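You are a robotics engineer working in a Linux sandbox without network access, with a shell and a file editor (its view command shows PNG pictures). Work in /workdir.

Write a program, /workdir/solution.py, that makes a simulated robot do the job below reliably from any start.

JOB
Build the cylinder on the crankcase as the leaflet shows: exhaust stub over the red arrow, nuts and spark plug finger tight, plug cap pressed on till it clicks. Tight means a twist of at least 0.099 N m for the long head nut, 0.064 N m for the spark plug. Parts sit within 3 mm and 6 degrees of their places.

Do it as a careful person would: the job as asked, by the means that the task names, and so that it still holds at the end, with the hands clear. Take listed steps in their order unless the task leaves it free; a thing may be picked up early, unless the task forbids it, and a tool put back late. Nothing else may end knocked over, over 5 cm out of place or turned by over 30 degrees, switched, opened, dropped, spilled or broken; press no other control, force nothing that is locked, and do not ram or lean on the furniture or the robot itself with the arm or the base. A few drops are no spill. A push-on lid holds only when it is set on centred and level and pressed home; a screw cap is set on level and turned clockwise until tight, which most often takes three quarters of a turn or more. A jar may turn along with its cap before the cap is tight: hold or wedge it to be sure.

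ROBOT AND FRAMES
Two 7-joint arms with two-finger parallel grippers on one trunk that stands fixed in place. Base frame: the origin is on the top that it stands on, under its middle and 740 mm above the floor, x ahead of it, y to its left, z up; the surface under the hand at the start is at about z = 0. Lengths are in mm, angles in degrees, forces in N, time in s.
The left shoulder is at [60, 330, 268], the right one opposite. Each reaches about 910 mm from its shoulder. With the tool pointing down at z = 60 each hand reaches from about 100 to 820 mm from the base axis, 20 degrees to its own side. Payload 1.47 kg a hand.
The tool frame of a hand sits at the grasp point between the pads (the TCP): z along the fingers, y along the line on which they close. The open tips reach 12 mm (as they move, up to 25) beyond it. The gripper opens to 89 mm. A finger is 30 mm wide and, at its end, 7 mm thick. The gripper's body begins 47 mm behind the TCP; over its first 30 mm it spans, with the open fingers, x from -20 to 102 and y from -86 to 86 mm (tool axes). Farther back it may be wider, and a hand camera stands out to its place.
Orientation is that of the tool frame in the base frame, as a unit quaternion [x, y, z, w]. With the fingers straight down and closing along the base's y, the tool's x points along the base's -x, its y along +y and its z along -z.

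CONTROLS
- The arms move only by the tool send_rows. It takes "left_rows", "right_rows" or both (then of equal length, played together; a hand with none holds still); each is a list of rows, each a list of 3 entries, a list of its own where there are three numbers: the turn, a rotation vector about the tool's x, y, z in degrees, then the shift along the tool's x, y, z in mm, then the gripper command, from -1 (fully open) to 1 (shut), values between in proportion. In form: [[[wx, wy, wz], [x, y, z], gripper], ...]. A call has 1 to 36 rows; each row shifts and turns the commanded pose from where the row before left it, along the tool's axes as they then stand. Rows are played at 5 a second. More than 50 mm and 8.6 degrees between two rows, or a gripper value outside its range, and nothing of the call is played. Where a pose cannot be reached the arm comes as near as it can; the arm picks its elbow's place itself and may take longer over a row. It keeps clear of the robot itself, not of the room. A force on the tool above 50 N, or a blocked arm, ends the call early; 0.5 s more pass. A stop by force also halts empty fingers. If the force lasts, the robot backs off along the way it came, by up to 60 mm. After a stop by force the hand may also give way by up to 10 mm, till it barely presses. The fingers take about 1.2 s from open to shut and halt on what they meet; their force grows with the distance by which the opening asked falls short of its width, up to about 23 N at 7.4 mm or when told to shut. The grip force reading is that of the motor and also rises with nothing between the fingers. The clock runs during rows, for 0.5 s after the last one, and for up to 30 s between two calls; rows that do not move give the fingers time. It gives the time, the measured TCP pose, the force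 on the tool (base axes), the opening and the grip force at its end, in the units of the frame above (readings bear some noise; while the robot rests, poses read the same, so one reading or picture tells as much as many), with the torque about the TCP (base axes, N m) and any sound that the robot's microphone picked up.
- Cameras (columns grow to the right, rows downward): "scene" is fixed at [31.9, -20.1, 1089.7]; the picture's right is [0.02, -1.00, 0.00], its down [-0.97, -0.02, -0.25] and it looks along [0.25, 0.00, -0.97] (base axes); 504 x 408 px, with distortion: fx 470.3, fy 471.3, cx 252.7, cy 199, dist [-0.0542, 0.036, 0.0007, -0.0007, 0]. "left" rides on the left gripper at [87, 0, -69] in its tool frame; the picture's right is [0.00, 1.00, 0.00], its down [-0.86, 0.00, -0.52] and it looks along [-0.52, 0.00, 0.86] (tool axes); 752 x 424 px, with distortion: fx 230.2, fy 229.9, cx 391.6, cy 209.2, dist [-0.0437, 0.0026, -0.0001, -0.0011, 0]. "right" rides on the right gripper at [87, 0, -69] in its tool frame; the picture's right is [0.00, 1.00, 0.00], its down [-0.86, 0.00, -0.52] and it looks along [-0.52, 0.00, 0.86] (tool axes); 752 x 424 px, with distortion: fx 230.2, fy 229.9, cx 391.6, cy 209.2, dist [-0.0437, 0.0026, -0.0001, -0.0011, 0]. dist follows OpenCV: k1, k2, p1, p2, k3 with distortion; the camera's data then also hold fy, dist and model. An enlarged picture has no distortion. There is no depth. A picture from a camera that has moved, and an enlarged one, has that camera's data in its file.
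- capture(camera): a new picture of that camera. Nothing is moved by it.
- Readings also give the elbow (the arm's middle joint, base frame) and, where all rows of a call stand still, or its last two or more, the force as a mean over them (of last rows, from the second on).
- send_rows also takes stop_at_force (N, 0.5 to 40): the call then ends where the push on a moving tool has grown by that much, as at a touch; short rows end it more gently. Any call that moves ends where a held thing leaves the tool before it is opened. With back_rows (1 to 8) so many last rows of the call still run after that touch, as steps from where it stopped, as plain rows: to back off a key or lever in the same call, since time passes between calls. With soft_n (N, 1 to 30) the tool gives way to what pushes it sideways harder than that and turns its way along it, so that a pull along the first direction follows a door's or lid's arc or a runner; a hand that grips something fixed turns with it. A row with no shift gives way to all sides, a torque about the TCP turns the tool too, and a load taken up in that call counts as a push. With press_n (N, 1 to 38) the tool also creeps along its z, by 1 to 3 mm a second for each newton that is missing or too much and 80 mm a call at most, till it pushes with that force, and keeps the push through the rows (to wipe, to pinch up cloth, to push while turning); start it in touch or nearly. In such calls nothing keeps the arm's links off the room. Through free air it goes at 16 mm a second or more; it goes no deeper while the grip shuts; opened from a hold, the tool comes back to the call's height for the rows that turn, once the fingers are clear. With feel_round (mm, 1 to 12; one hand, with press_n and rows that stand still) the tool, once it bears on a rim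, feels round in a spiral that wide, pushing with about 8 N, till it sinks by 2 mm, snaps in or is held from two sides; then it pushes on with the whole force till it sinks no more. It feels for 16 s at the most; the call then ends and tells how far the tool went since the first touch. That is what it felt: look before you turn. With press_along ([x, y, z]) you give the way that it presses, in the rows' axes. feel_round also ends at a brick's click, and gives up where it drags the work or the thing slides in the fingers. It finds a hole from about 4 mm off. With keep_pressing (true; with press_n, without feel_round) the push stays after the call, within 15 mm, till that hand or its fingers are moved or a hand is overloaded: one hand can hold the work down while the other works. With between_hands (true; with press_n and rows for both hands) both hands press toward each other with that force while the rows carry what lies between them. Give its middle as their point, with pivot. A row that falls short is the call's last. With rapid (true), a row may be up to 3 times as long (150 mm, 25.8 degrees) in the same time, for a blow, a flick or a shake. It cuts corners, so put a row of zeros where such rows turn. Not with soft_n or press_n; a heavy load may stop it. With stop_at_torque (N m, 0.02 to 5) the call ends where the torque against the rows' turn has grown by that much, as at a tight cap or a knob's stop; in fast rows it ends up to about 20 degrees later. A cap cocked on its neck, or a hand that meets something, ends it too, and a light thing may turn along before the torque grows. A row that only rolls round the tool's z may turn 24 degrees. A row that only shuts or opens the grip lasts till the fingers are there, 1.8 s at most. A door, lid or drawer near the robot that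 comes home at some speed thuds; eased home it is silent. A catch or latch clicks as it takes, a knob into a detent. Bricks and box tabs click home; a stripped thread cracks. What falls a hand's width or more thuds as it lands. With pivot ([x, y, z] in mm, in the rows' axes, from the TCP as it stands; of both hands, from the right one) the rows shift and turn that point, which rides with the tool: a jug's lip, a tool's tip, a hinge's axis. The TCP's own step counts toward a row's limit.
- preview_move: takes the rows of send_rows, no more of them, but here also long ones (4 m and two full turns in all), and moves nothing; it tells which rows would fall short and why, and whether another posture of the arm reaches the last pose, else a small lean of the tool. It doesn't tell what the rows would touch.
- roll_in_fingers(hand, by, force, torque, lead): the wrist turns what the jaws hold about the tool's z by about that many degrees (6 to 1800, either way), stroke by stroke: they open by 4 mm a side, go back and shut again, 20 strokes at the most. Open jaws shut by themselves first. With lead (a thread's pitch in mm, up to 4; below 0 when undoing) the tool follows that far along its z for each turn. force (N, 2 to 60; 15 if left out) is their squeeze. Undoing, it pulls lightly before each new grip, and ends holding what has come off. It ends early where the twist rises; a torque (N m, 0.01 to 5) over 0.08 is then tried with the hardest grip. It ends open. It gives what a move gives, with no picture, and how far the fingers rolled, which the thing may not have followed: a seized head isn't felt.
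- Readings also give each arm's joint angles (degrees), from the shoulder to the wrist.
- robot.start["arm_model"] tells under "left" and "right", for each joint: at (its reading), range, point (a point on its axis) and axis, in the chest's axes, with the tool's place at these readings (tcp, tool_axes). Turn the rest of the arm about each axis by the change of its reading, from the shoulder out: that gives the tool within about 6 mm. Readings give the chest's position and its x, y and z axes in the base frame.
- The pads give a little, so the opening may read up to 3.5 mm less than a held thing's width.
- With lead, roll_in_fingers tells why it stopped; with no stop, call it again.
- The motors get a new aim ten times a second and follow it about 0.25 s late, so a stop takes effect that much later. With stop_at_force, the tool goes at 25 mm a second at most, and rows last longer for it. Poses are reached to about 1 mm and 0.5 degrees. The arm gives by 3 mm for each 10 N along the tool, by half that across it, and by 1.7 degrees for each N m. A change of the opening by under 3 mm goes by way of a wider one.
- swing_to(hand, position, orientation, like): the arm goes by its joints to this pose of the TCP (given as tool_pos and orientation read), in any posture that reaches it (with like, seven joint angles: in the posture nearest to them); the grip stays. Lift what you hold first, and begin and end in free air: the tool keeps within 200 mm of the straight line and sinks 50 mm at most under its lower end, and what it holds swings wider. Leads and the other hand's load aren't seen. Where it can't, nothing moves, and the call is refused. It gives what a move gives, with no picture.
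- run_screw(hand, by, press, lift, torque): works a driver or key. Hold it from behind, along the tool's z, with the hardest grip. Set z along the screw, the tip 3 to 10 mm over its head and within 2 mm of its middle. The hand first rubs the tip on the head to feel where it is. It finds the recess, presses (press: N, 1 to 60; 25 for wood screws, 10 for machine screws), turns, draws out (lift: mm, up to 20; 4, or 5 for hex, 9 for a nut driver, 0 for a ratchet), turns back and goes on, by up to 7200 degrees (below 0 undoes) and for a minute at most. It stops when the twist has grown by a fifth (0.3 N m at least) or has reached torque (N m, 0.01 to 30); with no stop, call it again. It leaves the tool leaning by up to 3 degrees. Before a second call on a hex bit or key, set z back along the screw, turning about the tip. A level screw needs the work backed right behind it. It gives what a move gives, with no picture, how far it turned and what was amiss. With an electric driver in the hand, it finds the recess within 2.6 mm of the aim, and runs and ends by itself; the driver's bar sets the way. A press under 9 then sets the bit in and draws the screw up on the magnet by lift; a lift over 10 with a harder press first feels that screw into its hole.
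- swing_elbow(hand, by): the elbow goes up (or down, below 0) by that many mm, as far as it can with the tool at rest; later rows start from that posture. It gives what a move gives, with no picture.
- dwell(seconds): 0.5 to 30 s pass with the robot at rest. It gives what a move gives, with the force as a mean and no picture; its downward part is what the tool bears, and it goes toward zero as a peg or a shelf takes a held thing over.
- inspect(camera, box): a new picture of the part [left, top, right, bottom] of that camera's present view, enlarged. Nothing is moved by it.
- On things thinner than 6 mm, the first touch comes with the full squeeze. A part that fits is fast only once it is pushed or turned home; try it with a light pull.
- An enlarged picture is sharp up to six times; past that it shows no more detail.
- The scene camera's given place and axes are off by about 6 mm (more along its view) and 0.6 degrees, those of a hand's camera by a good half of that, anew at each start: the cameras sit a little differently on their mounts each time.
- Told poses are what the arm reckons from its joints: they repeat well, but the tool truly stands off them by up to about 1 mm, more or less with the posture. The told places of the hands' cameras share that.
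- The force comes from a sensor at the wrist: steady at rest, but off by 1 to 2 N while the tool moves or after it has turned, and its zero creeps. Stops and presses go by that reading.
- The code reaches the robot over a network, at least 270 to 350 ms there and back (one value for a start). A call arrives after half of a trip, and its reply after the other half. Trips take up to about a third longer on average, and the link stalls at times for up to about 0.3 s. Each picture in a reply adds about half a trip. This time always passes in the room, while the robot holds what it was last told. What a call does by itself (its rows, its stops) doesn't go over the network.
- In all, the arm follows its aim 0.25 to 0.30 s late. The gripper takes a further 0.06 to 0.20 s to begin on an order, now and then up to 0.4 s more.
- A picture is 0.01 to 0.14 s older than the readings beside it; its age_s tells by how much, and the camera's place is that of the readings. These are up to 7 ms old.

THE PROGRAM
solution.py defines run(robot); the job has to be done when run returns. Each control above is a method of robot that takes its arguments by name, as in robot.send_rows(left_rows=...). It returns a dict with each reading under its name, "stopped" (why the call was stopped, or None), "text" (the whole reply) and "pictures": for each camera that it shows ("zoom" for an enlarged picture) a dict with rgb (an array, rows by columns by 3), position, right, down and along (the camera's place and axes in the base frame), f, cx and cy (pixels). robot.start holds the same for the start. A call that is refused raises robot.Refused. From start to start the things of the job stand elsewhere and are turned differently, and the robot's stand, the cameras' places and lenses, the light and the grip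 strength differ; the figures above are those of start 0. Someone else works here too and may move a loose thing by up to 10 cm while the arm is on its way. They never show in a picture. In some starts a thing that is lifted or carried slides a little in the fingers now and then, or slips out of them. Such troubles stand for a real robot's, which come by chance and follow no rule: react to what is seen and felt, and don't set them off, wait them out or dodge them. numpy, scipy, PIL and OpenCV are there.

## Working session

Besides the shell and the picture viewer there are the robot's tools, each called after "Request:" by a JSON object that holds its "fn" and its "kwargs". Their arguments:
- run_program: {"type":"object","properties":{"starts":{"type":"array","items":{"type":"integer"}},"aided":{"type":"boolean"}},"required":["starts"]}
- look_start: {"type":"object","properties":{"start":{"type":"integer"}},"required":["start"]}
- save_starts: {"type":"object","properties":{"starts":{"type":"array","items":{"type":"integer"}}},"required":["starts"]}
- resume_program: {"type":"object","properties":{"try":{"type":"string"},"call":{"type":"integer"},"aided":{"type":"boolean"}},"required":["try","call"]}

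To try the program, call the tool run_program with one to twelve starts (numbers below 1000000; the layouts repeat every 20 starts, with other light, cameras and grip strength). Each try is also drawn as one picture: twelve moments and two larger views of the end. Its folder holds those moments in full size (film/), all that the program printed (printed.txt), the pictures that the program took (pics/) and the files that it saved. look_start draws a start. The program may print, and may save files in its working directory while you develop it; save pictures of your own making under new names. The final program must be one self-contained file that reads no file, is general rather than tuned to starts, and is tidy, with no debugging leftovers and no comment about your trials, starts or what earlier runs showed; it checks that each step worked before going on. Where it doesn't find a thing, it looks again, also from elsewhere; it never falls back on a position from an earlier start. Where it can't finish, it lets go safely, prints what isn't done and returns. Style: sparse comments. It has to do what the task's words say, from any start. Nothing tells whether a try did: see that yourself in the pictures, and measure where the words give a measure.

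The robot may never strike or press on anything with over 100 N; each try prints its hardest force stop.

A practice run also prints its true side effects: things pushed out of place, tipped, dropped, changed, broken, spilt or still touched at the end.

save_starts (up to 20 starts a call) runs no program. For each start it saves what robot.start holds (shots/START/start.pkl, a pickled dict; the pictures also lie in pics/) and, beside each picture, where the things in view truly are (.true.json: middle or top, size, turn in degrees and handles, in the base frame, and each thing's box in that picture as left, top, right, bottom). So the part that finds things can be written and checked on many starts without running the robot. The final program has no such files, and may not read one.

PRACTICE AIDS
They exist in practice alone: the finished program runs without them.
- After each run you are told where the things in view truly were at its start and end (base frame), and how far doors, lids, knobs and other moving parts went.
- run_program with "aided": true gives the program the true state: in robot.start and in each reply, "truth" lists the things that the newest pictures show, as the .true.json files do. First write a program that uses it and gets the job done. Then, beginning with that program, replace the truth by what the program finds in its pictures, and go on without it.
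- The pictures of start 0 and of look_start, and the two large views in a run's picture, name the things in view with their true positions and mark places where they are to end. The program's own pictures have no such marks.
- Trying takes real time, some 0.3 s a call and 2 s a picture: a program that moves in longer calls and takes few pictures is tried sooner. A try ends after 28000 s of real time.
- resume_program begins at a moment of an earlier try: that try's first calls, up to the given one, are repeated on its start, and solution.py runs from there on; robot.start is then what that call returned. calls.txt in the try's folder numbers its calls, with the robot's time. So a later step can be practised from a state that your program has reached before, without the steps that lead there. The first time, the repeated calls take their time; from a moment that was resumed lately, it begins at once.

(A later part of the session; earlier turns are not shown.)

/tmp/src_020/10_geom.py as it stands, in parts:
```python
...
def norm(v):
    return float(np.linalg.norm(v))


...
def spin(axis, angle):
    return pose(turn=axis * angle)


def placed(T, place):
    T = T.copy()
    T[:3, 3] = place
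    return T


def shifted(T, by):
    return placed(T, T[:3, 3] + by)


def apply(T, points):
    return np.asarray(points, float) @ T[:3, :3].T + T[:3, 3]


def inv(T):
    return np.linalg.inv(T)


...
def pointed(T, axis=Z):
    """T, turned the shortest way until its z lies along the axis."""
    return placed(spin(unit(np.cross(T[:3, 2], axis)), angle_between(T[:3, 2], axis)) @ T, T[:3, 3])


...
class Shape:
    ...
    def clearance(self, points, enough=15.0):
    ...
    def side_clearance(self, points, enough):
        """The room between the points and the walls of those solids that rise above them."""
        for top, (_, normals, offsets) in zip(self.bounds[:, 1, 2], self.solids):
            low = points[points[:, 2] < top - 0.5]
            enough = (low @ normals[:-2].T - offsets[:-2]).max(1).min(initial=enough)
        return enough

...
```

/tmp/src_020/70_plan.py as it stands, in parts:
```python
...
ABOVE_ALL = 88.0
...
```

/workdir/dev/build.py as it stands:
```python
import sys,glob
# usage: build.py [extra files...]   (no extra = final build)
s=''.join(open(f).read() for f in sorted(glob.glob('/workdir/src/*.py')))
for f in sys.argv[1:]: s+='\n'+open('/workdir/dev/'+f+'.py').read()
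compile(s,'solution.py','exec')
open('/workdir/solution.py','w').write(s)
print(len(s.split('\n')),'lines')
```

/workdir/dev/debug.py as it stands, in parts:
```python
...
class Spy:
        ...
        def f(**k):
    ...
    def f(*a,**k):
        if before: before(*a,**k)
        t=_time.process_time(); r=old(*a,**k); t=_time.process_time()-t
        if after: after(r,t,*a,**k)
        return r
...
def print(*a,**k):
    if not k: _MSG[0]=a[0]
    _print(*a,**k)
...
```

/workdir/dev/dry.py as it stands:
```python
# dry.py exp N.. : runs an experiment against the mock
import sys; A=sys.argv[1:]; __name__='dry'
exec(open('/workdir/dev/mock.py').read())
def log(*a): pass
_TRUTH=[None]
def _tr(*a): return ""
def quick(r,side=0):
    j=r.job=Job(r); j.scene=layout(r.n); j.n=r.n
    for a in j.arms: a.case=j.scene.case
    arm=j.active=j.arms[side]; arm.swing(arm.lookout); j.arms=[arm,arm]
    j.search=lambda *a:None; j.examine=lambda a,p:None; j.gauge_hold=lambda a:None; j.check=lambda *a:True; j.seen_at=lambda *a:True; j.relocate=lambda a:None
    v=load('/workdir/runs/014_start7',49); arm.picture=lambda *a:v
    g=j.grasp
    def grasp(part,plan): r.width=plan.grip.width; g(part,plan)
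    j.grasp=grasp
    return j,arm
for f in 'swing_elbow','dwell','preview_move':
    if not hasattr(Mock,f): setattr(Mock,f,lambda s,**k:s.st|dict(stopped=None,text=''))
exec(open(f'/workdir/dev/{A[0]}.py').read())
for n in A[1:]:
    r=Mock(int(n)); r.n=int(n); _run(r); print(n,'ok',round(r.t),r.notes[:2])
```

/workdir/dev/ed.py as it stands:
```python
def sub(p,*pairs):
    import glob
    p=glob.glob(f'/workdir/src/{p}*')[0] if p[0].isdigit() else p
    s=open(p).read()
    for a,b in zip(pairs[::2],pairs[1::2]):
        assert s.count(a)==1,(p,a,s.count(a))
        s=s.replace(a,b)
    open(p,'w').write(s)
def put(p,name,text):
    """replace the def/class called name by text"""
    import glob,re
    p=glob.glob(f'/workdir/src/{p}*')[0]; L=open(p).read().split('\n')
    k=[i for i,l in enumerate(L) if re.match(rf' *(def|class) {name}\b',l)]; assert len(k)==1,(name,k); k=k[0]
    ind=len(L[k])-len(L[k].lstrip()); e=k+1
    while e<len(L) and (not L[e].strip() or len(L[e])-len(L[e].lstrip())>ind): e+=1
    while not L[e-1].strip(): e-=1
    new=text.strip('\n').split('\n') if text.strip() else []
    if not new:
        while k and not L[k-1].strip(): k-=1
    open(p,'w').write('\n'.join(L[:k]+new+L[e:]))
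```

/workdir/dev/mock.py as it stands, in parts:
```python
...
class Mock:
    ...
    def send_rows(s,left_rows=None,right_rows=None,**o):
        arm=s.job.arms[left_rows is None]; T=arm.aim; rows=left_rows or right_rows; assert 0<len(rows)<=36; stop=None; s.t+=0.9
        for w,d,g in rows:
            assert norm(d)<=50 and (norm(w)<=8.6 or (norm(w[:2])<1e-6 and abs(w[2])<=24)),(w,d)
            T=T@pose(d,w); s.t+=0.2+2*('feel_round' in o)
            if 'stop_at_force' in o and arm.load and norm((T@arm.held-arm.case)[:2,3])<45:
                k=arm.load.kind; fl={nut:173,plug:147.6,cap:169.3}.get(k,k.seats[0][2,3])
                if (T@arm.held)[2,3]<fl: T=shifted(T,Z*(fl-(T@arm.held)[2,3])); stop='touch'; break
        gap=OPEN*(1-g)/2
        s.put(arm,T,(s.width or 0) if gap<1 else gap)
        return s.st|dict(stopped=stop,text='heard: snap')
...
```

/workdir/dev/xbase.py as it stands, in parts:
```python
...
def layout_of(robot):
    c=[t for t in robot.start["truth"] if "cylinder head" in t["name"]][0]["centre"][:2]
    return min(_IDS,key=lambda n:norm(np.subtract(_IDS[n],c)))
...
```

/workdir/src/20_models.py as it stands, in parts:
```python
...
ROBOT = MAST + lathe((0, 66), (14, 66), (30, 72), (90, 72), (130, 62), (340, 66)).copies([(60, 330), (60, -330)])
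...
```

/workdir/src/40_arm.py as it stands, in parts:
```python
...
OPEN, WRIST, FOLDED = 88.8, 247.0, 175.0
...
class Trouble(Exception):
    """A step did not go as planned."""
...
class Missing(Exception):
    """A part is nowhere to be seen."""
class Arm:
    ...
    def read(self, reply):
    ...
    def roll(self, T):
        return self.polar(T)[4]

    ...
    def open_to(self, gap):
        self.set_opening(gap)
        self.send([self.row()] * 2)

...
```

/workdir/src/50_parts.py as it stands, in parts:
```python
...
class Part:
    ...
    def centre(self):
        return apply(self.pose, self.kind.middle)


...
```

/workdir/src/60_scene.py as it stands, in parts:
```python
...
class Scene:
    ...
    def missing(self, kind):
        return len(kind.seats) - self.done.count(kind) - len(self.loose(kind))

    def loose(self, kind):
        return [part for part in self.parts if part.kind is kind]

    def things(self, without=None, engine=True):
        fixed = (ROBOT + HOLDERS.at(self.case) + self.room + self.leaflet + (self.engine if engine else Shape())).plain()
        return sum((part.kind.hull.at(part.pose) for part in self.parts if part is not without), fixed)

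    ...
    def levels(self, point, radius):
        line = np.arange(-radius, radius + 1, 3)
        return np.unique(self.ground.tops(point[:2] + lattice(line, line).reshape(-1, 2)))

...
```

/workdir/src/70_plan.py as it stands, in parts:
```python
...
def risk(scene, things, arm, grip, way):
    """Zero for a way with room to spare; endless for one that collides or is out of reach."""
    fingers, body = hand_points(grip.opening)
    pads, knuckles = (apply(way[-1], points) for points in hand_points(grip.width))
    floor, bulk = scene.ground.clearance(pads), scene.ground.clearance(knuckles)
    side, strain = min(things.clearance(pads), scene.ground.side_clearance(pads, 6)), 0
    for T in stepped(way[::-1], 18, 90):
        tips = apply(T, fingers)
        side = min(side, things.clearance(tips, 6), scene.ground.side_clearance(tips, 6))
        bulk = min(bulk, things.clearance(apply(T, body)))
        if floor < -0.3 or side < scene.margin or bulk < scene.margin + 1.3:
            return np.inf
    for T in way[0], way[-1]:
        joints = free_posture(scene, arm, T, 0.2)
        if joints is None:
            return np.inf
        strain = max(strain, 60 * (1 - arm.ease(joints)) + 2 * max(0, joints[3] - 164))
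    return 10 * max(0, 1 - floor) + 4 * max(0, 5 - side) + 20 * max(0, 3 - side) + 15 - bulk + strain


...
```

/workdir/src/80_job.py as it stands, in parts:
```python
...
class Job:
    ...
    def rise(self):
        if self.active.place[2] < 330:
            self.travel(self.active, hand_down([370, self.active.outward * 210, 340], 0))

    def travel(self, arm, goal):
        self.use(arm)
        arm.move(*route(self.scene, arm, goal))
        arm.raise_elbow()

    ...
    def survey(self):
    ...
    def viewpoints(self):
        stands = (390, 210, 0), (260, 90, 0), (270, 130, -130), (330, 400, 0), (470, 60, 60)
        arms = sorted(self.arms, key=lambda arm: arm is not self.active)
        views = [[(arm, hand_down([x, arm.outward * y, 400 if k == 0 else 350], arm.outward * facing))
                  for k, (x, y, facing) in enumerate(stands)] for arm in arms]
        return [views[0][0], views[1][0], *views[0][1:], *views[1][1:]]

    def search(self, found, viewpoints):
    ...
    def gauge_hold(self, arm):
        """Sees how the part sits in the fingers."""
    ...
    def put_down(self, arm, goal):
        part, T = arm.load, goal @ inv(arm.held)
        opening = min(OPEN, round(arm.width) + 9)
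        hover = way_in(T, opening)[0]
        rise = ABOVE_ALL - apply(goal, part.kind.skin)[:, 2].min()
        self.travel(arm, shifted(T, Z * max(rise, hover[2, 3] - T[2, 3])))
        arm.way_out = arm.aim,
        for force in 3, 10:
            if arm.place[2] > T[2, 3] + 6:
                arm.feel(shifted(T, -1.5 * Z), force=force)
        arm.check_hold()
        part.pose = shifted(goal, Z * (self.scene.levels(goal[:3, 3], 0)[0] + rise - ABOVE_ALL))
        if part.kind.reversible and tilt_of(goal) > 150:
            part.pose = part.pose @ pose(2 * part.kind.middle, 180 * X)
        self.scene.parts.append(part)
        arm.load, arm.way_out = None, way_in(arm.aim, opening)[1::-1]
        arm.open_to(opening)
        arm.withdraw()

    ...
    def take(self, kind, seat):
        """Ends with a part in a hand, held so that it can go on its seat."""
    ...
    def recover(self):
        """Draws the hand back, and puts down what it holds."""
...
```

```bash
cd /workdir && cat > /tmp/e.py <<'E'
exec(open('dev/ed.py').read())
sub('70',"scene.ground.side_clearance(pads, 6)), 0","scene.ground.side_clearance(pads, 6) + 3), 0")
E
python3 /tmp/e.py; sed -i 's/s.put(arm,T,(s.width or 0) if gap<1 else gap)/s.put(arm,T,max(s.width or 0,gap) if gap<max(1,min(s.width or 0,arm.gap+.1)) else gap)/' dev/mock.py; cat dev/rnd.py; cat src/10_geom.py | sed -n 100,242p
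```

```text
# rnd.py seed count mode(move|drop): one part put somewhere else, can it be taken?
import sys; A=sys.argv; sys.argv=A[:1]; __name__='x'
src=open('/workdir/dev/t8.py').read().replace("import sys; A=sys.argv; sys.argv=A[:1]",""); exec(src)
def case_(seed,mode):
    rng=np.random.default_rng(seed); n=int(rng.integers(20)); r=Mock(n); j=r.job=Job(r); sc=j.scene=layout(n)
    for a in j.arms: a.case=sc.case
    part=sc.parts[rng.integers(len(sc.parts))]; k=part.kind
    for kk in STEPS[:STEPS.index(k)]:
        sc.parts=[p for p in sc.parts if p.kind is not kk]; [sc.add(kk,s) for s in kk.seats]
    sc.parts=[p for p in sc.parts if p.kind is not k or p is part]; th=sc.things(part); c0=part.centre
    for _ in range(300):
        d=apply(spin(Z,rng.uniform(0,360)),X*rng.uniform(20,100)); c=c0+d; R=pointed(part.pose) if not k.lies(part.pose) else spin(Z,heading(part.pose[:3,2]))@spin(Y,k.lying.tilts[0])
        if mode=='drop':
            c=c+(sc.case[:3,3]-c0)*rng.uniform(); R=spin(Z,rng.uniform(0,360))@spin(X,k.lying.tilts[0] if k.lying else 0)
        T=k.centred(R,c); pts=apply(T,k.skin); lv=np.unique(sc.ground.tops(pts[:,:2]))
        T=k.centred(R,[*c[:2],lv[0]+(k.lying.height if k.lies(R) else k.height/2)])
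        if len(lv)==1 and len(sc.levels(c,k.girth*.7))==1 and th.clearance(apply(T,k.skin))>(8 if mode=='move' else 0): break
    else: return None
    part.pose=T; return n,r,j,sc,part
if len(A)>4:
    n,r,j,sc,part=case_(int(A[1]),A[3]); report(sc,j,part)
else:
  bad=tot=0
  for seed in range(int(A[1]),int(A[1])+int(A[2])):
    c=case_(seed,A[3])
    if not c: continue
    n,r,j,sc,part=c; where=(part.centre.round(),(part.centre-sc.case[:3,3]).round()[:2],round(heading(part.pose[:3,2])) if part.kind.lies(part.pose) else '')
    j.arms[0].swing(j.arms[0].lookout); j.use(j.arms[1]); j.search=j.examine=lambda *a:None; g=j.grasp
    def grasp(p,plan): r.width=plan.grip.width; g(p,plan)
    j.grasp=grasp; tot+=1
    try: j.take(part.kind,part.kind.seats[0])
    except Trouble as e: bad+=1; print(seed,n,part.kind.name,*where,str(e)[:22],flush=True)
  print(A[3],bad,'of',tot)
def stepped(poses, step, turn):
    way = [poses[0]]
    for A, B in zip(poses, poses[1:]):
        count = int(max(np.divide(apart(A, B), (step, turn)))) + 1
        way += [between(A, B, (k + 1) / count) for k in range(count)]
    return way


def hand_down(place, facing, lean=0):
    """Tool pose with the camera on the side given by facing; lean lifts that side."""
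    return pose(place) @ spin(Z, facing) @ spin(X, 180) @ spin(Y, lean)


def ring(radius, sides=32):
    a = np.arange(sides) * 2 * np.pi / sides
    return radius * np.c_[np.cos(a), np.sin(a)]


def lattice(*lines):
    return np.stack(np.meshgrid(*lines, indexing='ij'), -1).astype(float)


def oblong(hx, hy, corner=0):
    a = np.radians(np.linspace(0, 90, 6 if corner else 1))
    return np.vstack([np.c_[sx * (hx - corner) + corner * np.cos(a + k * np.pi / 2),
                            sy * (hy - corner) + corner * np.sin(a + k * np.pi / 2)]
                      for k, (sx, sy) in enumerate(((1, 1), (-1, 1), (-1, -1), (1, -1)))])


class Shape:
    """Convex solids, and edges as rows of (start, end, normal, other normal)."""

    def __init__(self, solids=(), edges=np.zeros((0, 4, 3)), sharp=np.zeros(0, bool)):
        self.solids, self.edges, self.sharp = list(solids), edges, sharp
        self.samples = {}

    def __add__(self, other):
        return Shape(self.solids + other.solids, np.vstack([self.edges, other.edges]),
                     np.r_[self.sharp, other.sharp])

    def at(self, T):
        R = T[:3, :3].T
        solids = [(apply(T, corners), normals @ R, offsets + normals @ R @ T[:3, 3])
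                  for corners, normals, offsets in self.solids]
        edges = self.edges @ R
        edges[:, :2] += T[:3, 3]
        return Shape(solids, edges, self.sharp)

    def copies(self, places):
        return sum((self.at(pose([x, y, 0])) for x, y in places), Shape())

    def plain(self):
        return Shape(self.solids)

    def corners(self):
        return np.vstack([solid[0] for solid in self.solids])

    def hides(self, points, eye):
        hidden = np.zeros(len(points), bool)
        rays = unit(eye - points)
        length = np.linalg.norm(eye - points, axis=1)
        for _, normals, offsets in self.solids:
            slope = rays @ normals.T + 1e-9
            t = (offsets - 0.08 - points @ normals.T) / slope
            enter = np.where(slope < 0, t, 0).max(1).clip(0)
            hidden |= enter < np.minimum(np.where(slope > 0, t, 1e9).min(1), length)
        return hidden

    @cached_property
    def bounds(self):
        return np.array([[corners.min(0), corners.max(0)] for corners, _, _ in self.solids]).reshape(-1, 2, 3)

    def clearance(self, points, enough=15.0):
        low, high = self.bounds[:, 0] - enough, self.bounds[:, 1] + enough
        for k in np.flatnonzero(((low < points.max(0)) & (high > points.min(0))).all(1)):
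            close = points[((points > low[k]) & (points < high[k])).all(1)]
            if len(close):
                _, normals, offsets = self.solids[k]
                enough = min(enough, (close @ normals.T - offsets).max(1).min())
        return enough

    def side_clearance(self, points, enough):
        """The room between the points and the walls of those solids that rise above them."""
        for top, (_, normals, offsets) in zip(self.bounds[:, 1, 2], self.solids):
            low = points[points[:, 2] < top - 0.5]
            enough = (low @ normals[:-2].T - offsets[:-2]).max(1).min(initial=enough)
        return enough

    def tops(self, places):
        tops = np.zeros(len(places))
        for top, (_, normals, offsets) in zip(self.bounds[:, 1, 2], self.solids):
            inside = (np.c_[places, np.full(len(places), top - 0.01)] @ normals.T <= offsets).all(1)
            tops[inside] = np.maximum(tops[inside], top)
        return tops

    def outline(self, eye, step):
        """Points and tangents of the edges that show from eye."""
        if step not in self.samples:
            along = self.edges[:, 1] - self.edges[:, 0]
            ends = np.r_[0, np.cumsum(np.linalg.norm(along, axis=1))]
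            s = np.arange(step / 2, ends[-1], step)
            k = np.searchsorted(ends, s) - 1
            tangents = unit(along)[k]
            self.samples[step] = k, self.edges[k, 0] + tangents * (s - ends[k])[:, None], tangents
        k, points, tangents = self.samples[step]
        front = np.einsum('ijk,ik->ij', self.edges[:, 2:], eye - self.edges[:, 0]) > 0
        shows = np.where(self.sharp, front.any(1), front[:, 0] != front[:, 1])[k]
        shows[shows] = ~self.hides(points[shows], eye)
        return points[shows], tangents[shows]


def prism(section, low, high, taper=1.0, rim=True):
    n = len(section)
    a, b = np.c_[section, np.full(n, low)], np.c_[section * taper, np.full(n, high)]
    a2, b2 = np.roll(a, -1, 0), np.roll(b, -1, 0)
    side, up = unit(np.cross(a2 - a, b - a)), np.tile(Z, (n, 1))
    edges = np.vstack([np.stack([a, a2, side, -up], 1), np.stack([b, b2, side, up], 1),
                       np.stack([a, b, side, np.roll(side, 1, 0)], 1)])
    solid = np.vstack([a, b]), np.vstack([side, Z, -Z]), np.r_[(side * a).sum(1), high, -low]
    return Shape([solid], edges, np.repeat([rim, rim, n <= 6], n))


def box(x0, x1, y0, y1, z0, z1):
    return prism(np.array([[x1, y1], [x0, y1], [x0, y0], [x1, y0]], float), z0, z1)


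def lathe(*profile):
    """A turned part from (height, radius) pairs; only its steps count as sharp."""
    shape = Shape()
    for k, ((z0, r0), (z1, r1)) in enumerate(zip(profile, profile[1:])):
        if z1 > z0:
            piece = prism(ring(r0), z0, z1, r1 / r0)
            piece.sharp[:32] = k == 0 or profile[k - 1][0] == z0
            piece.sharp[32:64] = k + 2 == len(profile) or profile[k + 2][0] == z1
            shape += piece
    return shape


def drawn(loop, height, normal=Z, closed=True):
    a = np.c_[loop, np.full(len(loop), height)]
    n = np.tile(normal, (len(a), 1))
    edges = np.stack([a, np.roll(a, -1, 0), n, n], 1)[:len(a) - (not closed)]
    return Shape((), edges, np.ones(len(edges), bool))
```

```bash
cd /workdir && cat src/30_vision.py
```

```text
# Pictures, and fitting shapes to their edges.

class View:
    def __init__(self, picture, mount, cover, balance):
        self.rgb, self.balance = picture['rgb'].astype(np.float32), balance
        self.f, self.centre = picture['f'], np.array([picture['cx'], picture['cy']])
        self.told = camera_pose(picture)
        self.camera = self.told @ mount
        self.cover = cover
        self.soft = cv2.GaussianBlur(np.sqrt(self.rgb + 12) * 20, (0, 0), 0.9)
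        self.layers = {}

    @property
    def eye(self):
        return self.camera[:3, 3]

    def project(self, points):
        local = (points - self.eye) @ self.camera[:3, :3]
        return self.f * local[..., :2] / np.maximum(local[..., 2:], 1) + self.centre

    def ray(self, pixels):
        flat = (np.asarray(pixels, float) - self.centre) / self.f
        return unit(flat @ self.camera[:3, :2].T + self.camera[:3, 2])

    def on_level(self, pixels, height):
        ray = self.ray(pixels)
        return self.eye + ray * (height - self.eye[2]) / np.minimum(ray[..., 2:], -0.01)

    def scale(self, point):
        return self.f / max((point - self.eye) @ self.camera[:3, 2], 1)

    def holds(self, pixels, margin=4):
        return ((pixels > margin) & (pixels < np.array(self.rgb.shape[1::-1]) - margin)).all(-1)

    @cached_property
    def cues(self):
        r, g, b = cv2.GaussianBlur(np.float32(self.rgb * self.balance + 3), (0, 0), 0.8).transpose(2, 0, 1)
        usual_r, usual_b = (cv2.medianBlur(np.uint8(c.clip(1, 255)), 61) for c in (r, b))
        glare = ramp(self.rgb[..., 1], 225, 245) * ramp(self.rgb[..., 1] - self.rgb[..., 2], 30, 50)
        return {'red': ramp(g / r, 0.6, 0.45) * ramp(b / g, 0.6, 0.75) * ramp(r, 25, 45),
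                'copper': ramp(g / r, 0.68, 0.6) * ramp(b / g, 0.78, 0.68) * ramp(r, 60, 100),
                'brass': (ramp((b - 1.5 * g) / r, -0.755, -0.855) * ramp(g / r, 1.1, 1.0)
                          * ramp(b / g, 0.85, 0.7) * ramp(r, 25, 45)).clip(glare),
                'green': ramp(g / r, 1.0, 1.12) * ramp(g, 20, 35),
                'dark': ramp(np.maximum(r, g) / usual_r, 0.65, 0.4),
                'pale': ramp(b / r, 0.65, 0.8) * ramp(g / r, 1.25, 1.1) * ramp(b / usual_b, 1.15, 1.5),
                'paper': b / 255}

    def mask(self, shape, margin=0):
        mask = np.zeros(self.rgb.shape[:2], np.uint8)
        for corners, _, _ in shape.solids:
            if ((corners - self.eye) @ self.camera[:3, 2]).min() > 5:
                cv2.fillConvexPoly(mask, cv2.convexHull(np.int32(self.project(corners).round())), 1)
        return cv2.dilate(mask, np.ones((2 * int(margin) + 1,) * 2, np.uint8)) > 0

    def spots(self, cue, size, height, known):
        """Places at that height where a patch of the cue stands alone, the clearest first."""
        grid = lattice(np.arange(0, 680, 2), np.arange(-640, 640, 2), [height])[:, :, 0]
        pixels = self.project(grid)
        plan = sample(self.cues[cue] * ~self.mask(known + self.cover, 3), pixels) * self.holds(pixels)
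        sigma = size / 6
        response = cv2.GaussianBlur(plan, (0, 0), sigma) - (1.8 if size < 50 else 1.1) * cv2.GaussianBlur(plan, (0, 0), 2.5 * sigma)
        window = np.ones((2 * int(2 * sigma) + 1,) * 2)
        peaks = (response == cv2.dilate(response, window)) & (response > 0.015)
        return grid[peaks][np.argsort(-response[peaks])]

    @cached_property
    def directions(self):
        """Edge directions as doubled angles, of even strength."""
        gy, gx = np.gradient(self.soft, axis=(0, 1))
        xx, yy, xy = (gx * gx).sum(2), (gy * gy).sum(2), (gx * gy).sum(2)
        return cv2.GaussianBlur(np.dstack([xx - yy, 2 * xy]) / (xx + yy + 30)[..., None], (0, 0), 1)

    def support(self, pixels, across, spread):
        """How clear an edge of the right direction lies within spread of each pixel."""
        spread = max(1, round(spread))
        if spread not in self.layers:
            disc = cv2.getStructuringElement(cv2.MORPH_ELLIPSE, (2 * spread - 1,) * 2)
            layers = [np.float32(ramp(self.directions @ way, 0.25, 0.85)) for way in ring(1, 8)]
            self.layers[spread] = np.stack([cv2.GaussianBlur(cv2.dilate(layer, disc), (0, 0), 0.3 + spread / 3)
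                                            for layer in layers])
        layer = np.round(np.arctan2(across[:, 1], across[:, 0]) * 8 / np.pi).astype(int) % 8
        inside = self.holds(pixels, 1)
        column, row = np.moveaxis(np.int32(pixels + 0.5), -1, 0) * inside
        return self.layers[spread][layer, row, column] * inside

    def outline(self, shape, T):
        step = 2.0 ** round(np.log2(5 / self.scale(T[:3, 3])))
        points, tangents = shape.outline(apply(inv(T), self.eye), step)
        points, tangents = apply(T, points), tangents @ T[:3, :3].T
        seen_length = np.linalg.norm(np.cross(tangents, unit(points - self.eye)), axis=1).cumsum()
        even = np.diff(np.floor(seen_length), prepend=0) > 0
        points, tangents = points[even], tangents[even]
        shows = self.holds(self.project(points))
        shows[shows] = ~self.cover.hides(points[shows], self.eye)
        points, tangents = points[shows], tangents[shows]
        pixels = self.project(points)
        along = unit(self.project(points + 0.1 * tangents) - pixels)
        return points, pixels, along, along[:, ::-1] * [1, -1], shows.sum() / max(len(shows), 1)

    def edge_offsets(self, pixels, along, across, reach):
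        """For each pixel, the way across to the likeliest edge, and whether there is one."""
        s = np.arange(-reach - 2, reach + 3)
        grid = pixels[:, None] + across[:, None] * s[:, None]
        strip = sum(sample(self.soft, grid + along[:, None] * t) for t in (-2, -1, 0, 1, 2)) / 5
        slope = np.linalg.norm(strip[:, 2:] - strip[:, :-2], axis=2) / 2
        before, here, after = slope[:, :-2], slope[:, 1:-1], slope[:, 2:]
        peak = (here >= before) & (here > after) & (here > 2.5)
        merit = peak * here / (here + 10) * np.exp(-(s[2:-2] / reach) ** 2)
        best = np.arange(len(pixels)), merit.argmax(1)
        bend = np.minimum(before + after - 2 * here, -1e-6)[best]
        return s[2:-2][best[1]] + np.clip((before - after)[best] / (2 * bend), -1, 1), peak[best]


def camera_pose(picture):
    T = pose(picture['position'])
    axes = np.array([picture['right'], picture['down'], picture['along']]).T
    T[:3, :3] = Rotation.from_matrix(axes).as_matrix()
    return T


def white_balance(rgb):
    r, g, b = rgb.transpose(2, 0, 1)
    wood = (b < 0.75 * r) & (b > 0.45 * g) & (g > 0.65 * r) & (g < r)
    return np.array([150, 118, 78]) / np.median(rgb[wood], 0) if wood.any() else np.ones(3)


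def sample(image, pixels):
    return cv2.remap(image, pixels.astype(np.float32), None, cv2.INTER_LINEAR,
                     borderMode=cv2.BORDER_REPLICATE)


FLAT = (50, 50, 0.001, 0.001, 0.001, 30)
UPRIGHT = (50, 50, 50, 0.001, 0.001, 30)
FREE = (50, 50, 50, 30, 30, 30)


def refine(view, shape, T, slack=FLAT, reach=2.5, axes=np.eye(3), prior=None):
    """Fits the pose to edges within reach; slack is its freedom along and about the axes."""
    prior = T if prior is None else prior
    stiffness = np.kron(np.eye(2), axes.T) / np.array(slack)[:, None]
    widest = max(3, reach * view.scale(T[:3, 3]))
    for width in np.r_[np.geomspace(widest, 3, 6), 3]:
        points, pixels, along, across, _ = view.outline(shape, T)
        if len(points) < 10:
            break
        offsets, found = view.edge_offsets(pixels, along, across, int(width))
        edge = pixels + across * offsets[:, None]
        plane = unit(np.cross(view.ray(edge), view.ray(edge + along)))
        plane *= view.f / np.linalg.norm(points - view.eye, axis=1)[:, None]
        local = apply(inv(T), points)
        for spread in (width, width / 2, width / 4):
            points = apply(T, local)
            miss = ((points - view.eye) * plane).sum(1)
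            weight = found / np.sqrt(1 + (miss / spread) ** 2) / (1 + width / 2)
            J = np.c_[plane, np.radians(np.cross(points - T[:3, 3], plane))]
            drift = np.r_[(T - prior)[:3, 3], turn_of(T @ inv(prior))]
            step = -np.linalg.lstsq(np.vstack([J * weight[:, None], stiffness]),
                                    np.r_[miss * weight, stiffness @ drift], rcond=None)[0]
            T = placed(pose(turn=step[3:]) @ T, T[:3, 3] + step[:3])
    return T


def match(view, shape, T):
    """The share of the shape's edges that the picture bears out."""
    points, pixels, along, across, shown = view.outline(shape, T)
    if len(points) < 15:
        return 0.0
    offsets, found = view.edge_offsets(pixels, along, across, 4)
    c, s = sample(view.directions, pixels[None])[0].T
    aligned = c * (across[:, 0] ** 2 - across[:, 1] ** 2) + 2 * s * across.prod(1) > 0.7 * np.hypot(c, s)
    close = np.abs(offsets) < 1.0 + 0.08 * view.scale(T[:3, 3])
    return float((found & close & aligned).mean() * min(1, shown / 0.3))


def sweep(view, shape, T, span, step, axes=(X, Y)):
    """The best place for the shape on a grid round T, with its score."""
    points, _, _, across, shown = view.outline(shape, T)
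    if len(points) < 10:
        return 0.0, T
    keep = np.unique(np.linspace(0, len(points) - 1, 250).astype(int))
    points, across = points[keep], across[keep]
    line = np.arange(-int(span / step), int(span / step) + 1) * step
    moves = (line[:, None, None] * axes[0] + line[None, :, None] * axes[1]).reshape(-1, 3)
    support = view.support(view.project(points + moves[:, None]), across, 0.6 * step * view.scale(T[:3, 3]))
    score = support.mean(1) * min(1, shown / 0.3)
    return float(score.max()), shifted(T, moves[score.argmax()])


def locate(view, shape, guesses, span, step, slack=FLAT, tries=3):
    swept = sorted((sweep(view, shape, T, span, step) for T in guesses), key=lambda found: -found[0])
    fits = [refine(view, shape, T, slack, 1.5 * step) for _, T in swept[:tries]]
    return best_of((match(view, shape, T), T) for T in fits)


def crossing(views, points):
    """Where the views' lines of sight to their points meet."""
    rays = [unit(point - view.eye) for view, point in zip(views, points)]
    across = [np.eye(3) - np.outer(ray, ray) for ray in rays]
    return np.linalg.solve(sum(across), sum(A @ view.eye for A, view in zip(across, views)))


def find_leaflet(views, case):
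    """The pose of the middle of the leaflet's lower edge, from its pale margin."""
    slope = np.array([0.5, 0, 0.866])
    rim = [(y * Y, slope) for y in range(-200, 201, 10)]
    rim += [(side * 210 * Y + up * slope, -side * Y) for side in (1, -1) for up in range(4, 50, 5)]
    inside, outside = (np.array([7 * Z + point + way * inward for point, inward in rim]) for way in (3, -4))

    def contrast(T):
        total = 0
        for view in views:
            pixels = view.project(apply(T, [inside, outside]))
            paper, table = sample(view.cues['paper'], pixels)
            total += np.clip(paper - table, -0.2, 0.2) @ view.holds(pixels).all(0)
        return total

    T = pose(case[:3, 3] + 230 * X)
    for lines in ((range(-110, 120, 4), [0], range(-12, 13, 2)), ([0], range(-250, 251, 4), [0]),
                  (range(-4, 5, 2), range(-6, 7, 3), np.arange(-1.5, 2, 0.5))):
        tries = [T @ pose([x, y, 0], Z * yaw) for x, y, yaw in lattice(*lines).reshape(-1, 3)]
        T = max(tries, key=contrast)
    return T


def reconcile(views, fits):
    """The camera's seat on its mount and the crankcase's pose that make the fits agree."""
    marks = np.vstack([np.c_[STUDS, np.full(4, STUD_TOP)], np.c_[2 * STUDS, np.full(4, PLATE_TOP)]])
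    seen = [apply(inv(view.camera) @ T, marks) for view, T in zip(views, fits)]

    def unpack(x):
        return pose(x[:3], x[3:6]), pose([x[6], x[7], 0], Z * x[8])

    def misses(x):
        mount, case = unpack(x)
        gaps = [apply(view.told @ mount, local) - apply(case, marks + 0.9 * Z) for view, local in zip(views, seen)]
        return np.r_[np.ravel(gaps), x[:3] / 8, x[3:6]]

    result = least_squares(misses, np.r_[np.zeros(6), fits[0][:2, 3], heading(fits[0][:3, 0])])
    return *unpack(result.x), np.abs(result.fun[:-6]).max()


def calibrate(views, case):
    def redness(T):
        arrow = apply(T, [[[*ARROW.mean(0), PLATE_TOP]]])
        return sum(sample(view.cues['red'], view.project(arrow)).item() for view in views)

    for span, step, depths in (16, 2, range(-8, 9, 4)), (4, 1, (-3, 0, 3)), (2, 0.5, (-1.5, 0, 1.5)):
        guesses = [shifted(case, Z * depth) for depth in depths]
        mount, case, miss = reconcile(views, [locate(view, CRANKCASE, guesses, span, step, FREE)[1] for view in views])
        for view in views:
            view.camera = view.told @ mount
        case = max((case @ spin(Z, yaw) for yaw in range(0, 360, 90)), key=redness)
    return mount, case, miss
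```

```bash
cd /workdir && cat > dev/e9.py <<'E'
def _try(job,f,n=3):
    for _ in range(n):
        try: return f()
        except (Trouble,Missing) as e:
            print(e); job.recover()
            if isinstance(e,Missing): return
def _only(job,kind,xy):
    for p in job.scene.loose(kind): p.tries=9
    if job.scene.loose(kind): min(job.scene.loose(kind),key=lambda p:norm(p.centre[:2]-xy)).tries=0
def _drop(job,arm,level,rng,dry):
    sc=job.scene; part=arm.load; k=part.kind; th=sc.things()
    for _ in range(3000):
        p=apply(sc.case,[rng.uniform(-140,260),arm.outward*rng.uniform(60,300),0]); lv=sc.levels(p,k.girth+14)
        if len(lv)==1 and lv[0]==level and th.clearance(p[None]+Z*(level+3),120)>k.girth+22 and ROBOT.clearance(p[None],150)>=110: break
    else: return _drop(job,arm,10-level,rng,dry)
    p[2]=level
    T=pointed(arm.aim@arm.held); T=placed(T,p+Z*100)
    job.travel(arm,T@inv(arm.held)); arm.open_to(min(OPEN,arm.gap+12)); arm.load=None; log('dropped at',p)
    if dry: sc.parts.append(Part(k,placed(T,p)))
    return p[:2]
def _run(robot):
    global SCOOP,SCRAPE,SQUEEZE
    dry=isinstance(getattr(robot,'notes'),list)
    n=robot.n if dry else layout_of(robot)
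    if dry: job=quick(robot)[0]; job.arms=[job.arms[0],Arm(robot,'right')]; job.arms[1].case=job.scene.case
    else: job=Job(robot); job.survey()
    rng=np.random.default_rng(n)
    A=(45,55,35,-35); B=(55,); C=(35,); D=(-35,)
    W,H,G=washer,head_gasket,base_gasket
    kind,trials={2:(W,[(10,A,2,6),(10,C,2,6),(0,A,2,6)]),3:(W,[(10,A,3,6),(10,B,2,6),(0,A,3,6)]),4:(W,[(10,A,2,16),(10,D,2,6),(0,A,2,16)]),5:(W,[(0,A,2,6),(10,A,1,6),(10,A,2,4)]),
      6:(W,[(10,B,3,16),(10,A,2,6),(10,C,3,16)]),10:(H,[(10,A,2,6),(10,C,2,6),(0,A,2,6)]),12:(H,[(10,A,3,6),(10,B,2,6),(0,A,2,6)]),14:(H,[(10,A,2,12),(10,D,2,6),(0,A,2,6)]),
      15:(H,[(0,A,2,6),(10,A,1,6),(10,A,2,4)]),18:(G,[(10,A,2,6),(10,C,2,6),(0,A,2,6)]),8:(G,[(10,B,2,6),(10,D,2,6),(10,A,2,12)]),1:(G,[(0,A,2,6),(10,A,3,6),(10,A,1,6)])}[n]
    got=_try(job,lambda:job.take(kind,kind.seats[0])); xy=None
    for level,SCOOP,SCRAPE,SQUEEZE in trials:
        kind.__dict__.pop('scoops',None)
        log('==',kind.name,level,SCOOP,SCRAPE,SQUEEZE)
        if got: xy=_try(job,lambda:_drop(job,got[0],level,rng,dry),1)
        if xy is None: break
        def go():
            job.search(lambda: job.scene.missing(kind) <= 0, job.viewpoints()); _only(job,kind,xy)
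            if job.scene.missing(kind)>0: raise Missing('lost')
            r=job.take(kind,kind.seats[0]); job.gauge_hold(r[0]); return r
        got=_try(job,go,2); print(kind.name,level,SCOOP,SCRAPE,SQUEEZE,'OK' if got else 'FAILED')
    job.recover(); job.rise()
E
timeout 560 python3 dev/dry.py e9 2 4 10 14 18 8 2>&1 | tail -40 & (cd /workdir; timeout 560 python3 dev/rnd.py 0 60 drop); wait
```

```text
3 16 head gasket [303. 203.  10.] [ 53. 211.]  the head gasket would 
the head gasket would not stand
the head gasket would not stand
head gasket 10 (45, 55, 35, -35) 2 6 FAILED
the head gasket would not stand
the head gasket would not stand
head gasket 10 (35,) 2 6 FAILED
the head gasket would not stand
the head gasket would not stand
head gasket 0 (45, 55, 35, -35) 2 6 FAILED
10 ok 963 []
the head gasket would not stand
the head gasket would not stand
head gasket 10 (45, 55, 35, -35) 2 12 FAILED
the head gasket would not stand
the head gasket would not stand
head gasket 10 (-35,) 2 6 FAILED
the head gasket would not stand
the head gasket would not stand
head gasket 0 (45, 55, 35, -35) 2 6 FAILED
14 ok 972 []
the base gasket would not stand
the base gasket would not stand
base gasket 10 (45, 55, 35, -35) 2 6 FAILED
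the base gasket would not stand
the base gasket would not stand
base gasket 10 (35,) 2 6 FAILED
the base gasket would not stand
the base gasket would not stand
base gasket 0 (45, 55, 35, -35) 2 6 FAILED
18 ok 1013 []
the base gasket would not stand
the base gasket would not stand
base gasket 10 (55,) 2 6 FAILED
the base gasket would not stand
the base gasket would not stand
base gasket 10 (-35,) 2 6 FAILED
the base gasket would not stand
the base gasket would not stand
base gasket 10 (45, 55, 35, -35) 2 12 FAILED
8 ok 1092 []
22 15 washer [381.   3.  11.] [ 81. -37.]  no hand can get at the
34 1 base gasket [265. 124.  10.] [-35. 182.]  the base gasket would 
44 13 head gasket [393. 216.  10.] [ 93. 176.]  the head gasket would 
drop 4 of 60
```

```bash
cd /workdir && cat > /tmp/e.py <<'E'
exec(open('dev/ed.py').read())
sub('80',"""        part.pose = shifted(goal, Z * (self.scene.levels(goal[:3, 3], 0)[0] + rise - ABOVE_ALL))
""","""        level = self.scene.levels(goal[:3, 3], 0.7 * part.kind.girth * part.kind.thin).max()
        part.pose = shifted(goal, Z * (level + rise - ABOVE_ALL))
""")
E
python3 /tmp/e.py; (timeout 560 python3 dev/dry.py e9 2 4 10 14 18 8 2>&1 | tail -40 ) & (timeout 560 python3 dev/dry.py e9 3 5 6 12 15 1  2>&1 | tail -40); wait
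```

```text
washer 10 (45, 55, 35, -35) 2 6 OK
washer 10 (35,) 2 6 OK
washer 0 (45, 55, 35, -35) 2 6 OK
2 ok 188 ['UNREACH left [517.34 235.98 120.99] yaw 164.8 tilt 180.0', 'UNREACH left [517.34 235.98 120.99] yaw 164.8 tilt 180.0']
washer 10 (45, 55, 35, -35) 2 16 OK
washer 10 (-35,) 2 6 OK
washer 0 (45, 55, 35, -35) 2 16 OK
4 ok 198 []
head gasket 10 (45, 55, 35, -35) 2 6 OK
head gasket 10 (35,) 2 6 OK
head gasket 0 (45, 55, 35, -35) 2 6 OK
10 ok 174 []
head gasket 10 (45, 55, 35, -35) 2 12 OK
head gasket 10 (-35,) 2 6 OK
head gasket 0 (45, 55, 35, -35) 2 6 OK
14 ok 171 []
base gasket 10 (45, 55, 35, -35) 2 6 OK
base gasket 10 (35,) 2 6 OK
base gasket 0 (45, 55, 35, -35) 2 6 OK
18 ok 212 []
base gasket 10 (55,) 2 6 OK
no hand can get at the base gasket
no hand can get at the base gasket
base gasket 10 (-35,) 2 6 FAILED
base gasket 10 (45, 55, 35, -35) 2 12 OK
8 ok 159 []
```

```bash
cd /workdir && python3 - <<'E'
s=open('dev/e9.py').read()
s=s.replace("for _ in range(3000):\n        p=apply(sc.case,[rng.uniform(-140,260),arm.outward*rng.uniform(60,300),0]); lv=sc.levels(p,k.girth+14)\n        if len(lv)==1 and lv[0]==level and th.clearance(p[None]+Z*(level+3),120)>k.girth+22 and","for i in range(3000):\n        p=apply(sc.case,[rng.uniform(-140,260),arm.outward*rng.uniform(60 if i<500 else -200,300),0]); lv=sc.levels(p,k.girth+(14 if i<300 else 0))\n        if i==1500: level=10-level\n        if len(lv)==1 and lv[0]==level and th.clearance(p[None]+Z*(level+3),120)>k.girth+(22 if i<300 else 8) and")
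s=s.replace("else: return _drop(job,arm,10-level,rng,dry)","else: raise Trouble('nospot')")
s=s.replace("job.travel(arm,T@inv(arm.held));","H=T@inv(arm.held); T=placed(spin(Z,np.clip(arm.roll(H),-110,110)-arm.roll(H))@T,p+Z*100); job.travel(arm,T@inv(arm.held));")
open('dev/e9.py','w').write(s)
E
(timeout 500 python3 -u dev/dry.py e9 2 4 10 14 18 8 2>&1 | grep -v OK | tail -40 ) & (timeout 500 python3 -u dev/dry.py e9 3 5 6 12 15 1  2>&1 | tail -40); wait
```

```text
2 ok 189 []
4 ok 197 []
10 ok 195 []
14 ok 172 []
18 ok 211 []
no hand can get at the base gasket
no hand can get at the base gasket
base gasket 10 (-35,) 2 6 FAILED
8 ok 158 []
washer 10 (45, 55, 35, -35) 3 6 OK
washer 10 (55,) 2 6 OK
washer 0 (45, 55, 35, -35) 3 6 OK
3 ok 190 []
washer 0 (45, 55, 35, -35) 2 6 OK
washer 10 (45, 55, 35, -35) 1 6 OK
washer 10 (45, 55, 35, -35) 2 4 OK
5 ok 210 []
washer 10 (55,) 3 16 OK
washer 10 (45, 55, 35, -35) 2 6 OK
washer 10 (35,) 3 16 OK
6 ok 181 []
head gasket 10 (45, 55, 35, -35) 3 6 OK
head gasket 10 (55,) 2 6 OK
head gasket 0 (45, 55, 35, -35) 2 6 OK
12 ok 261 []
head gasket 0 (45, 55, 35, -35) 2 6 OK
head gasket 10 (45, 55, 35, -35) 1 6 OK
head gasket 10 (45, 55, 35, -35) 2 4 OK
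15 ok 182 []
base gasket 0 (45, 55, 35, -35) 2 6 OK
base gasket 10 (45, 55, 35, -35) 3 6 OK
base gasket 10 (45, 55, 35, -35) 1 6 OK
1 ok 233 []
```

```bash
cd /workdir && python3 dev/build.py debug xbase e9
```

```text
1981 lines
```

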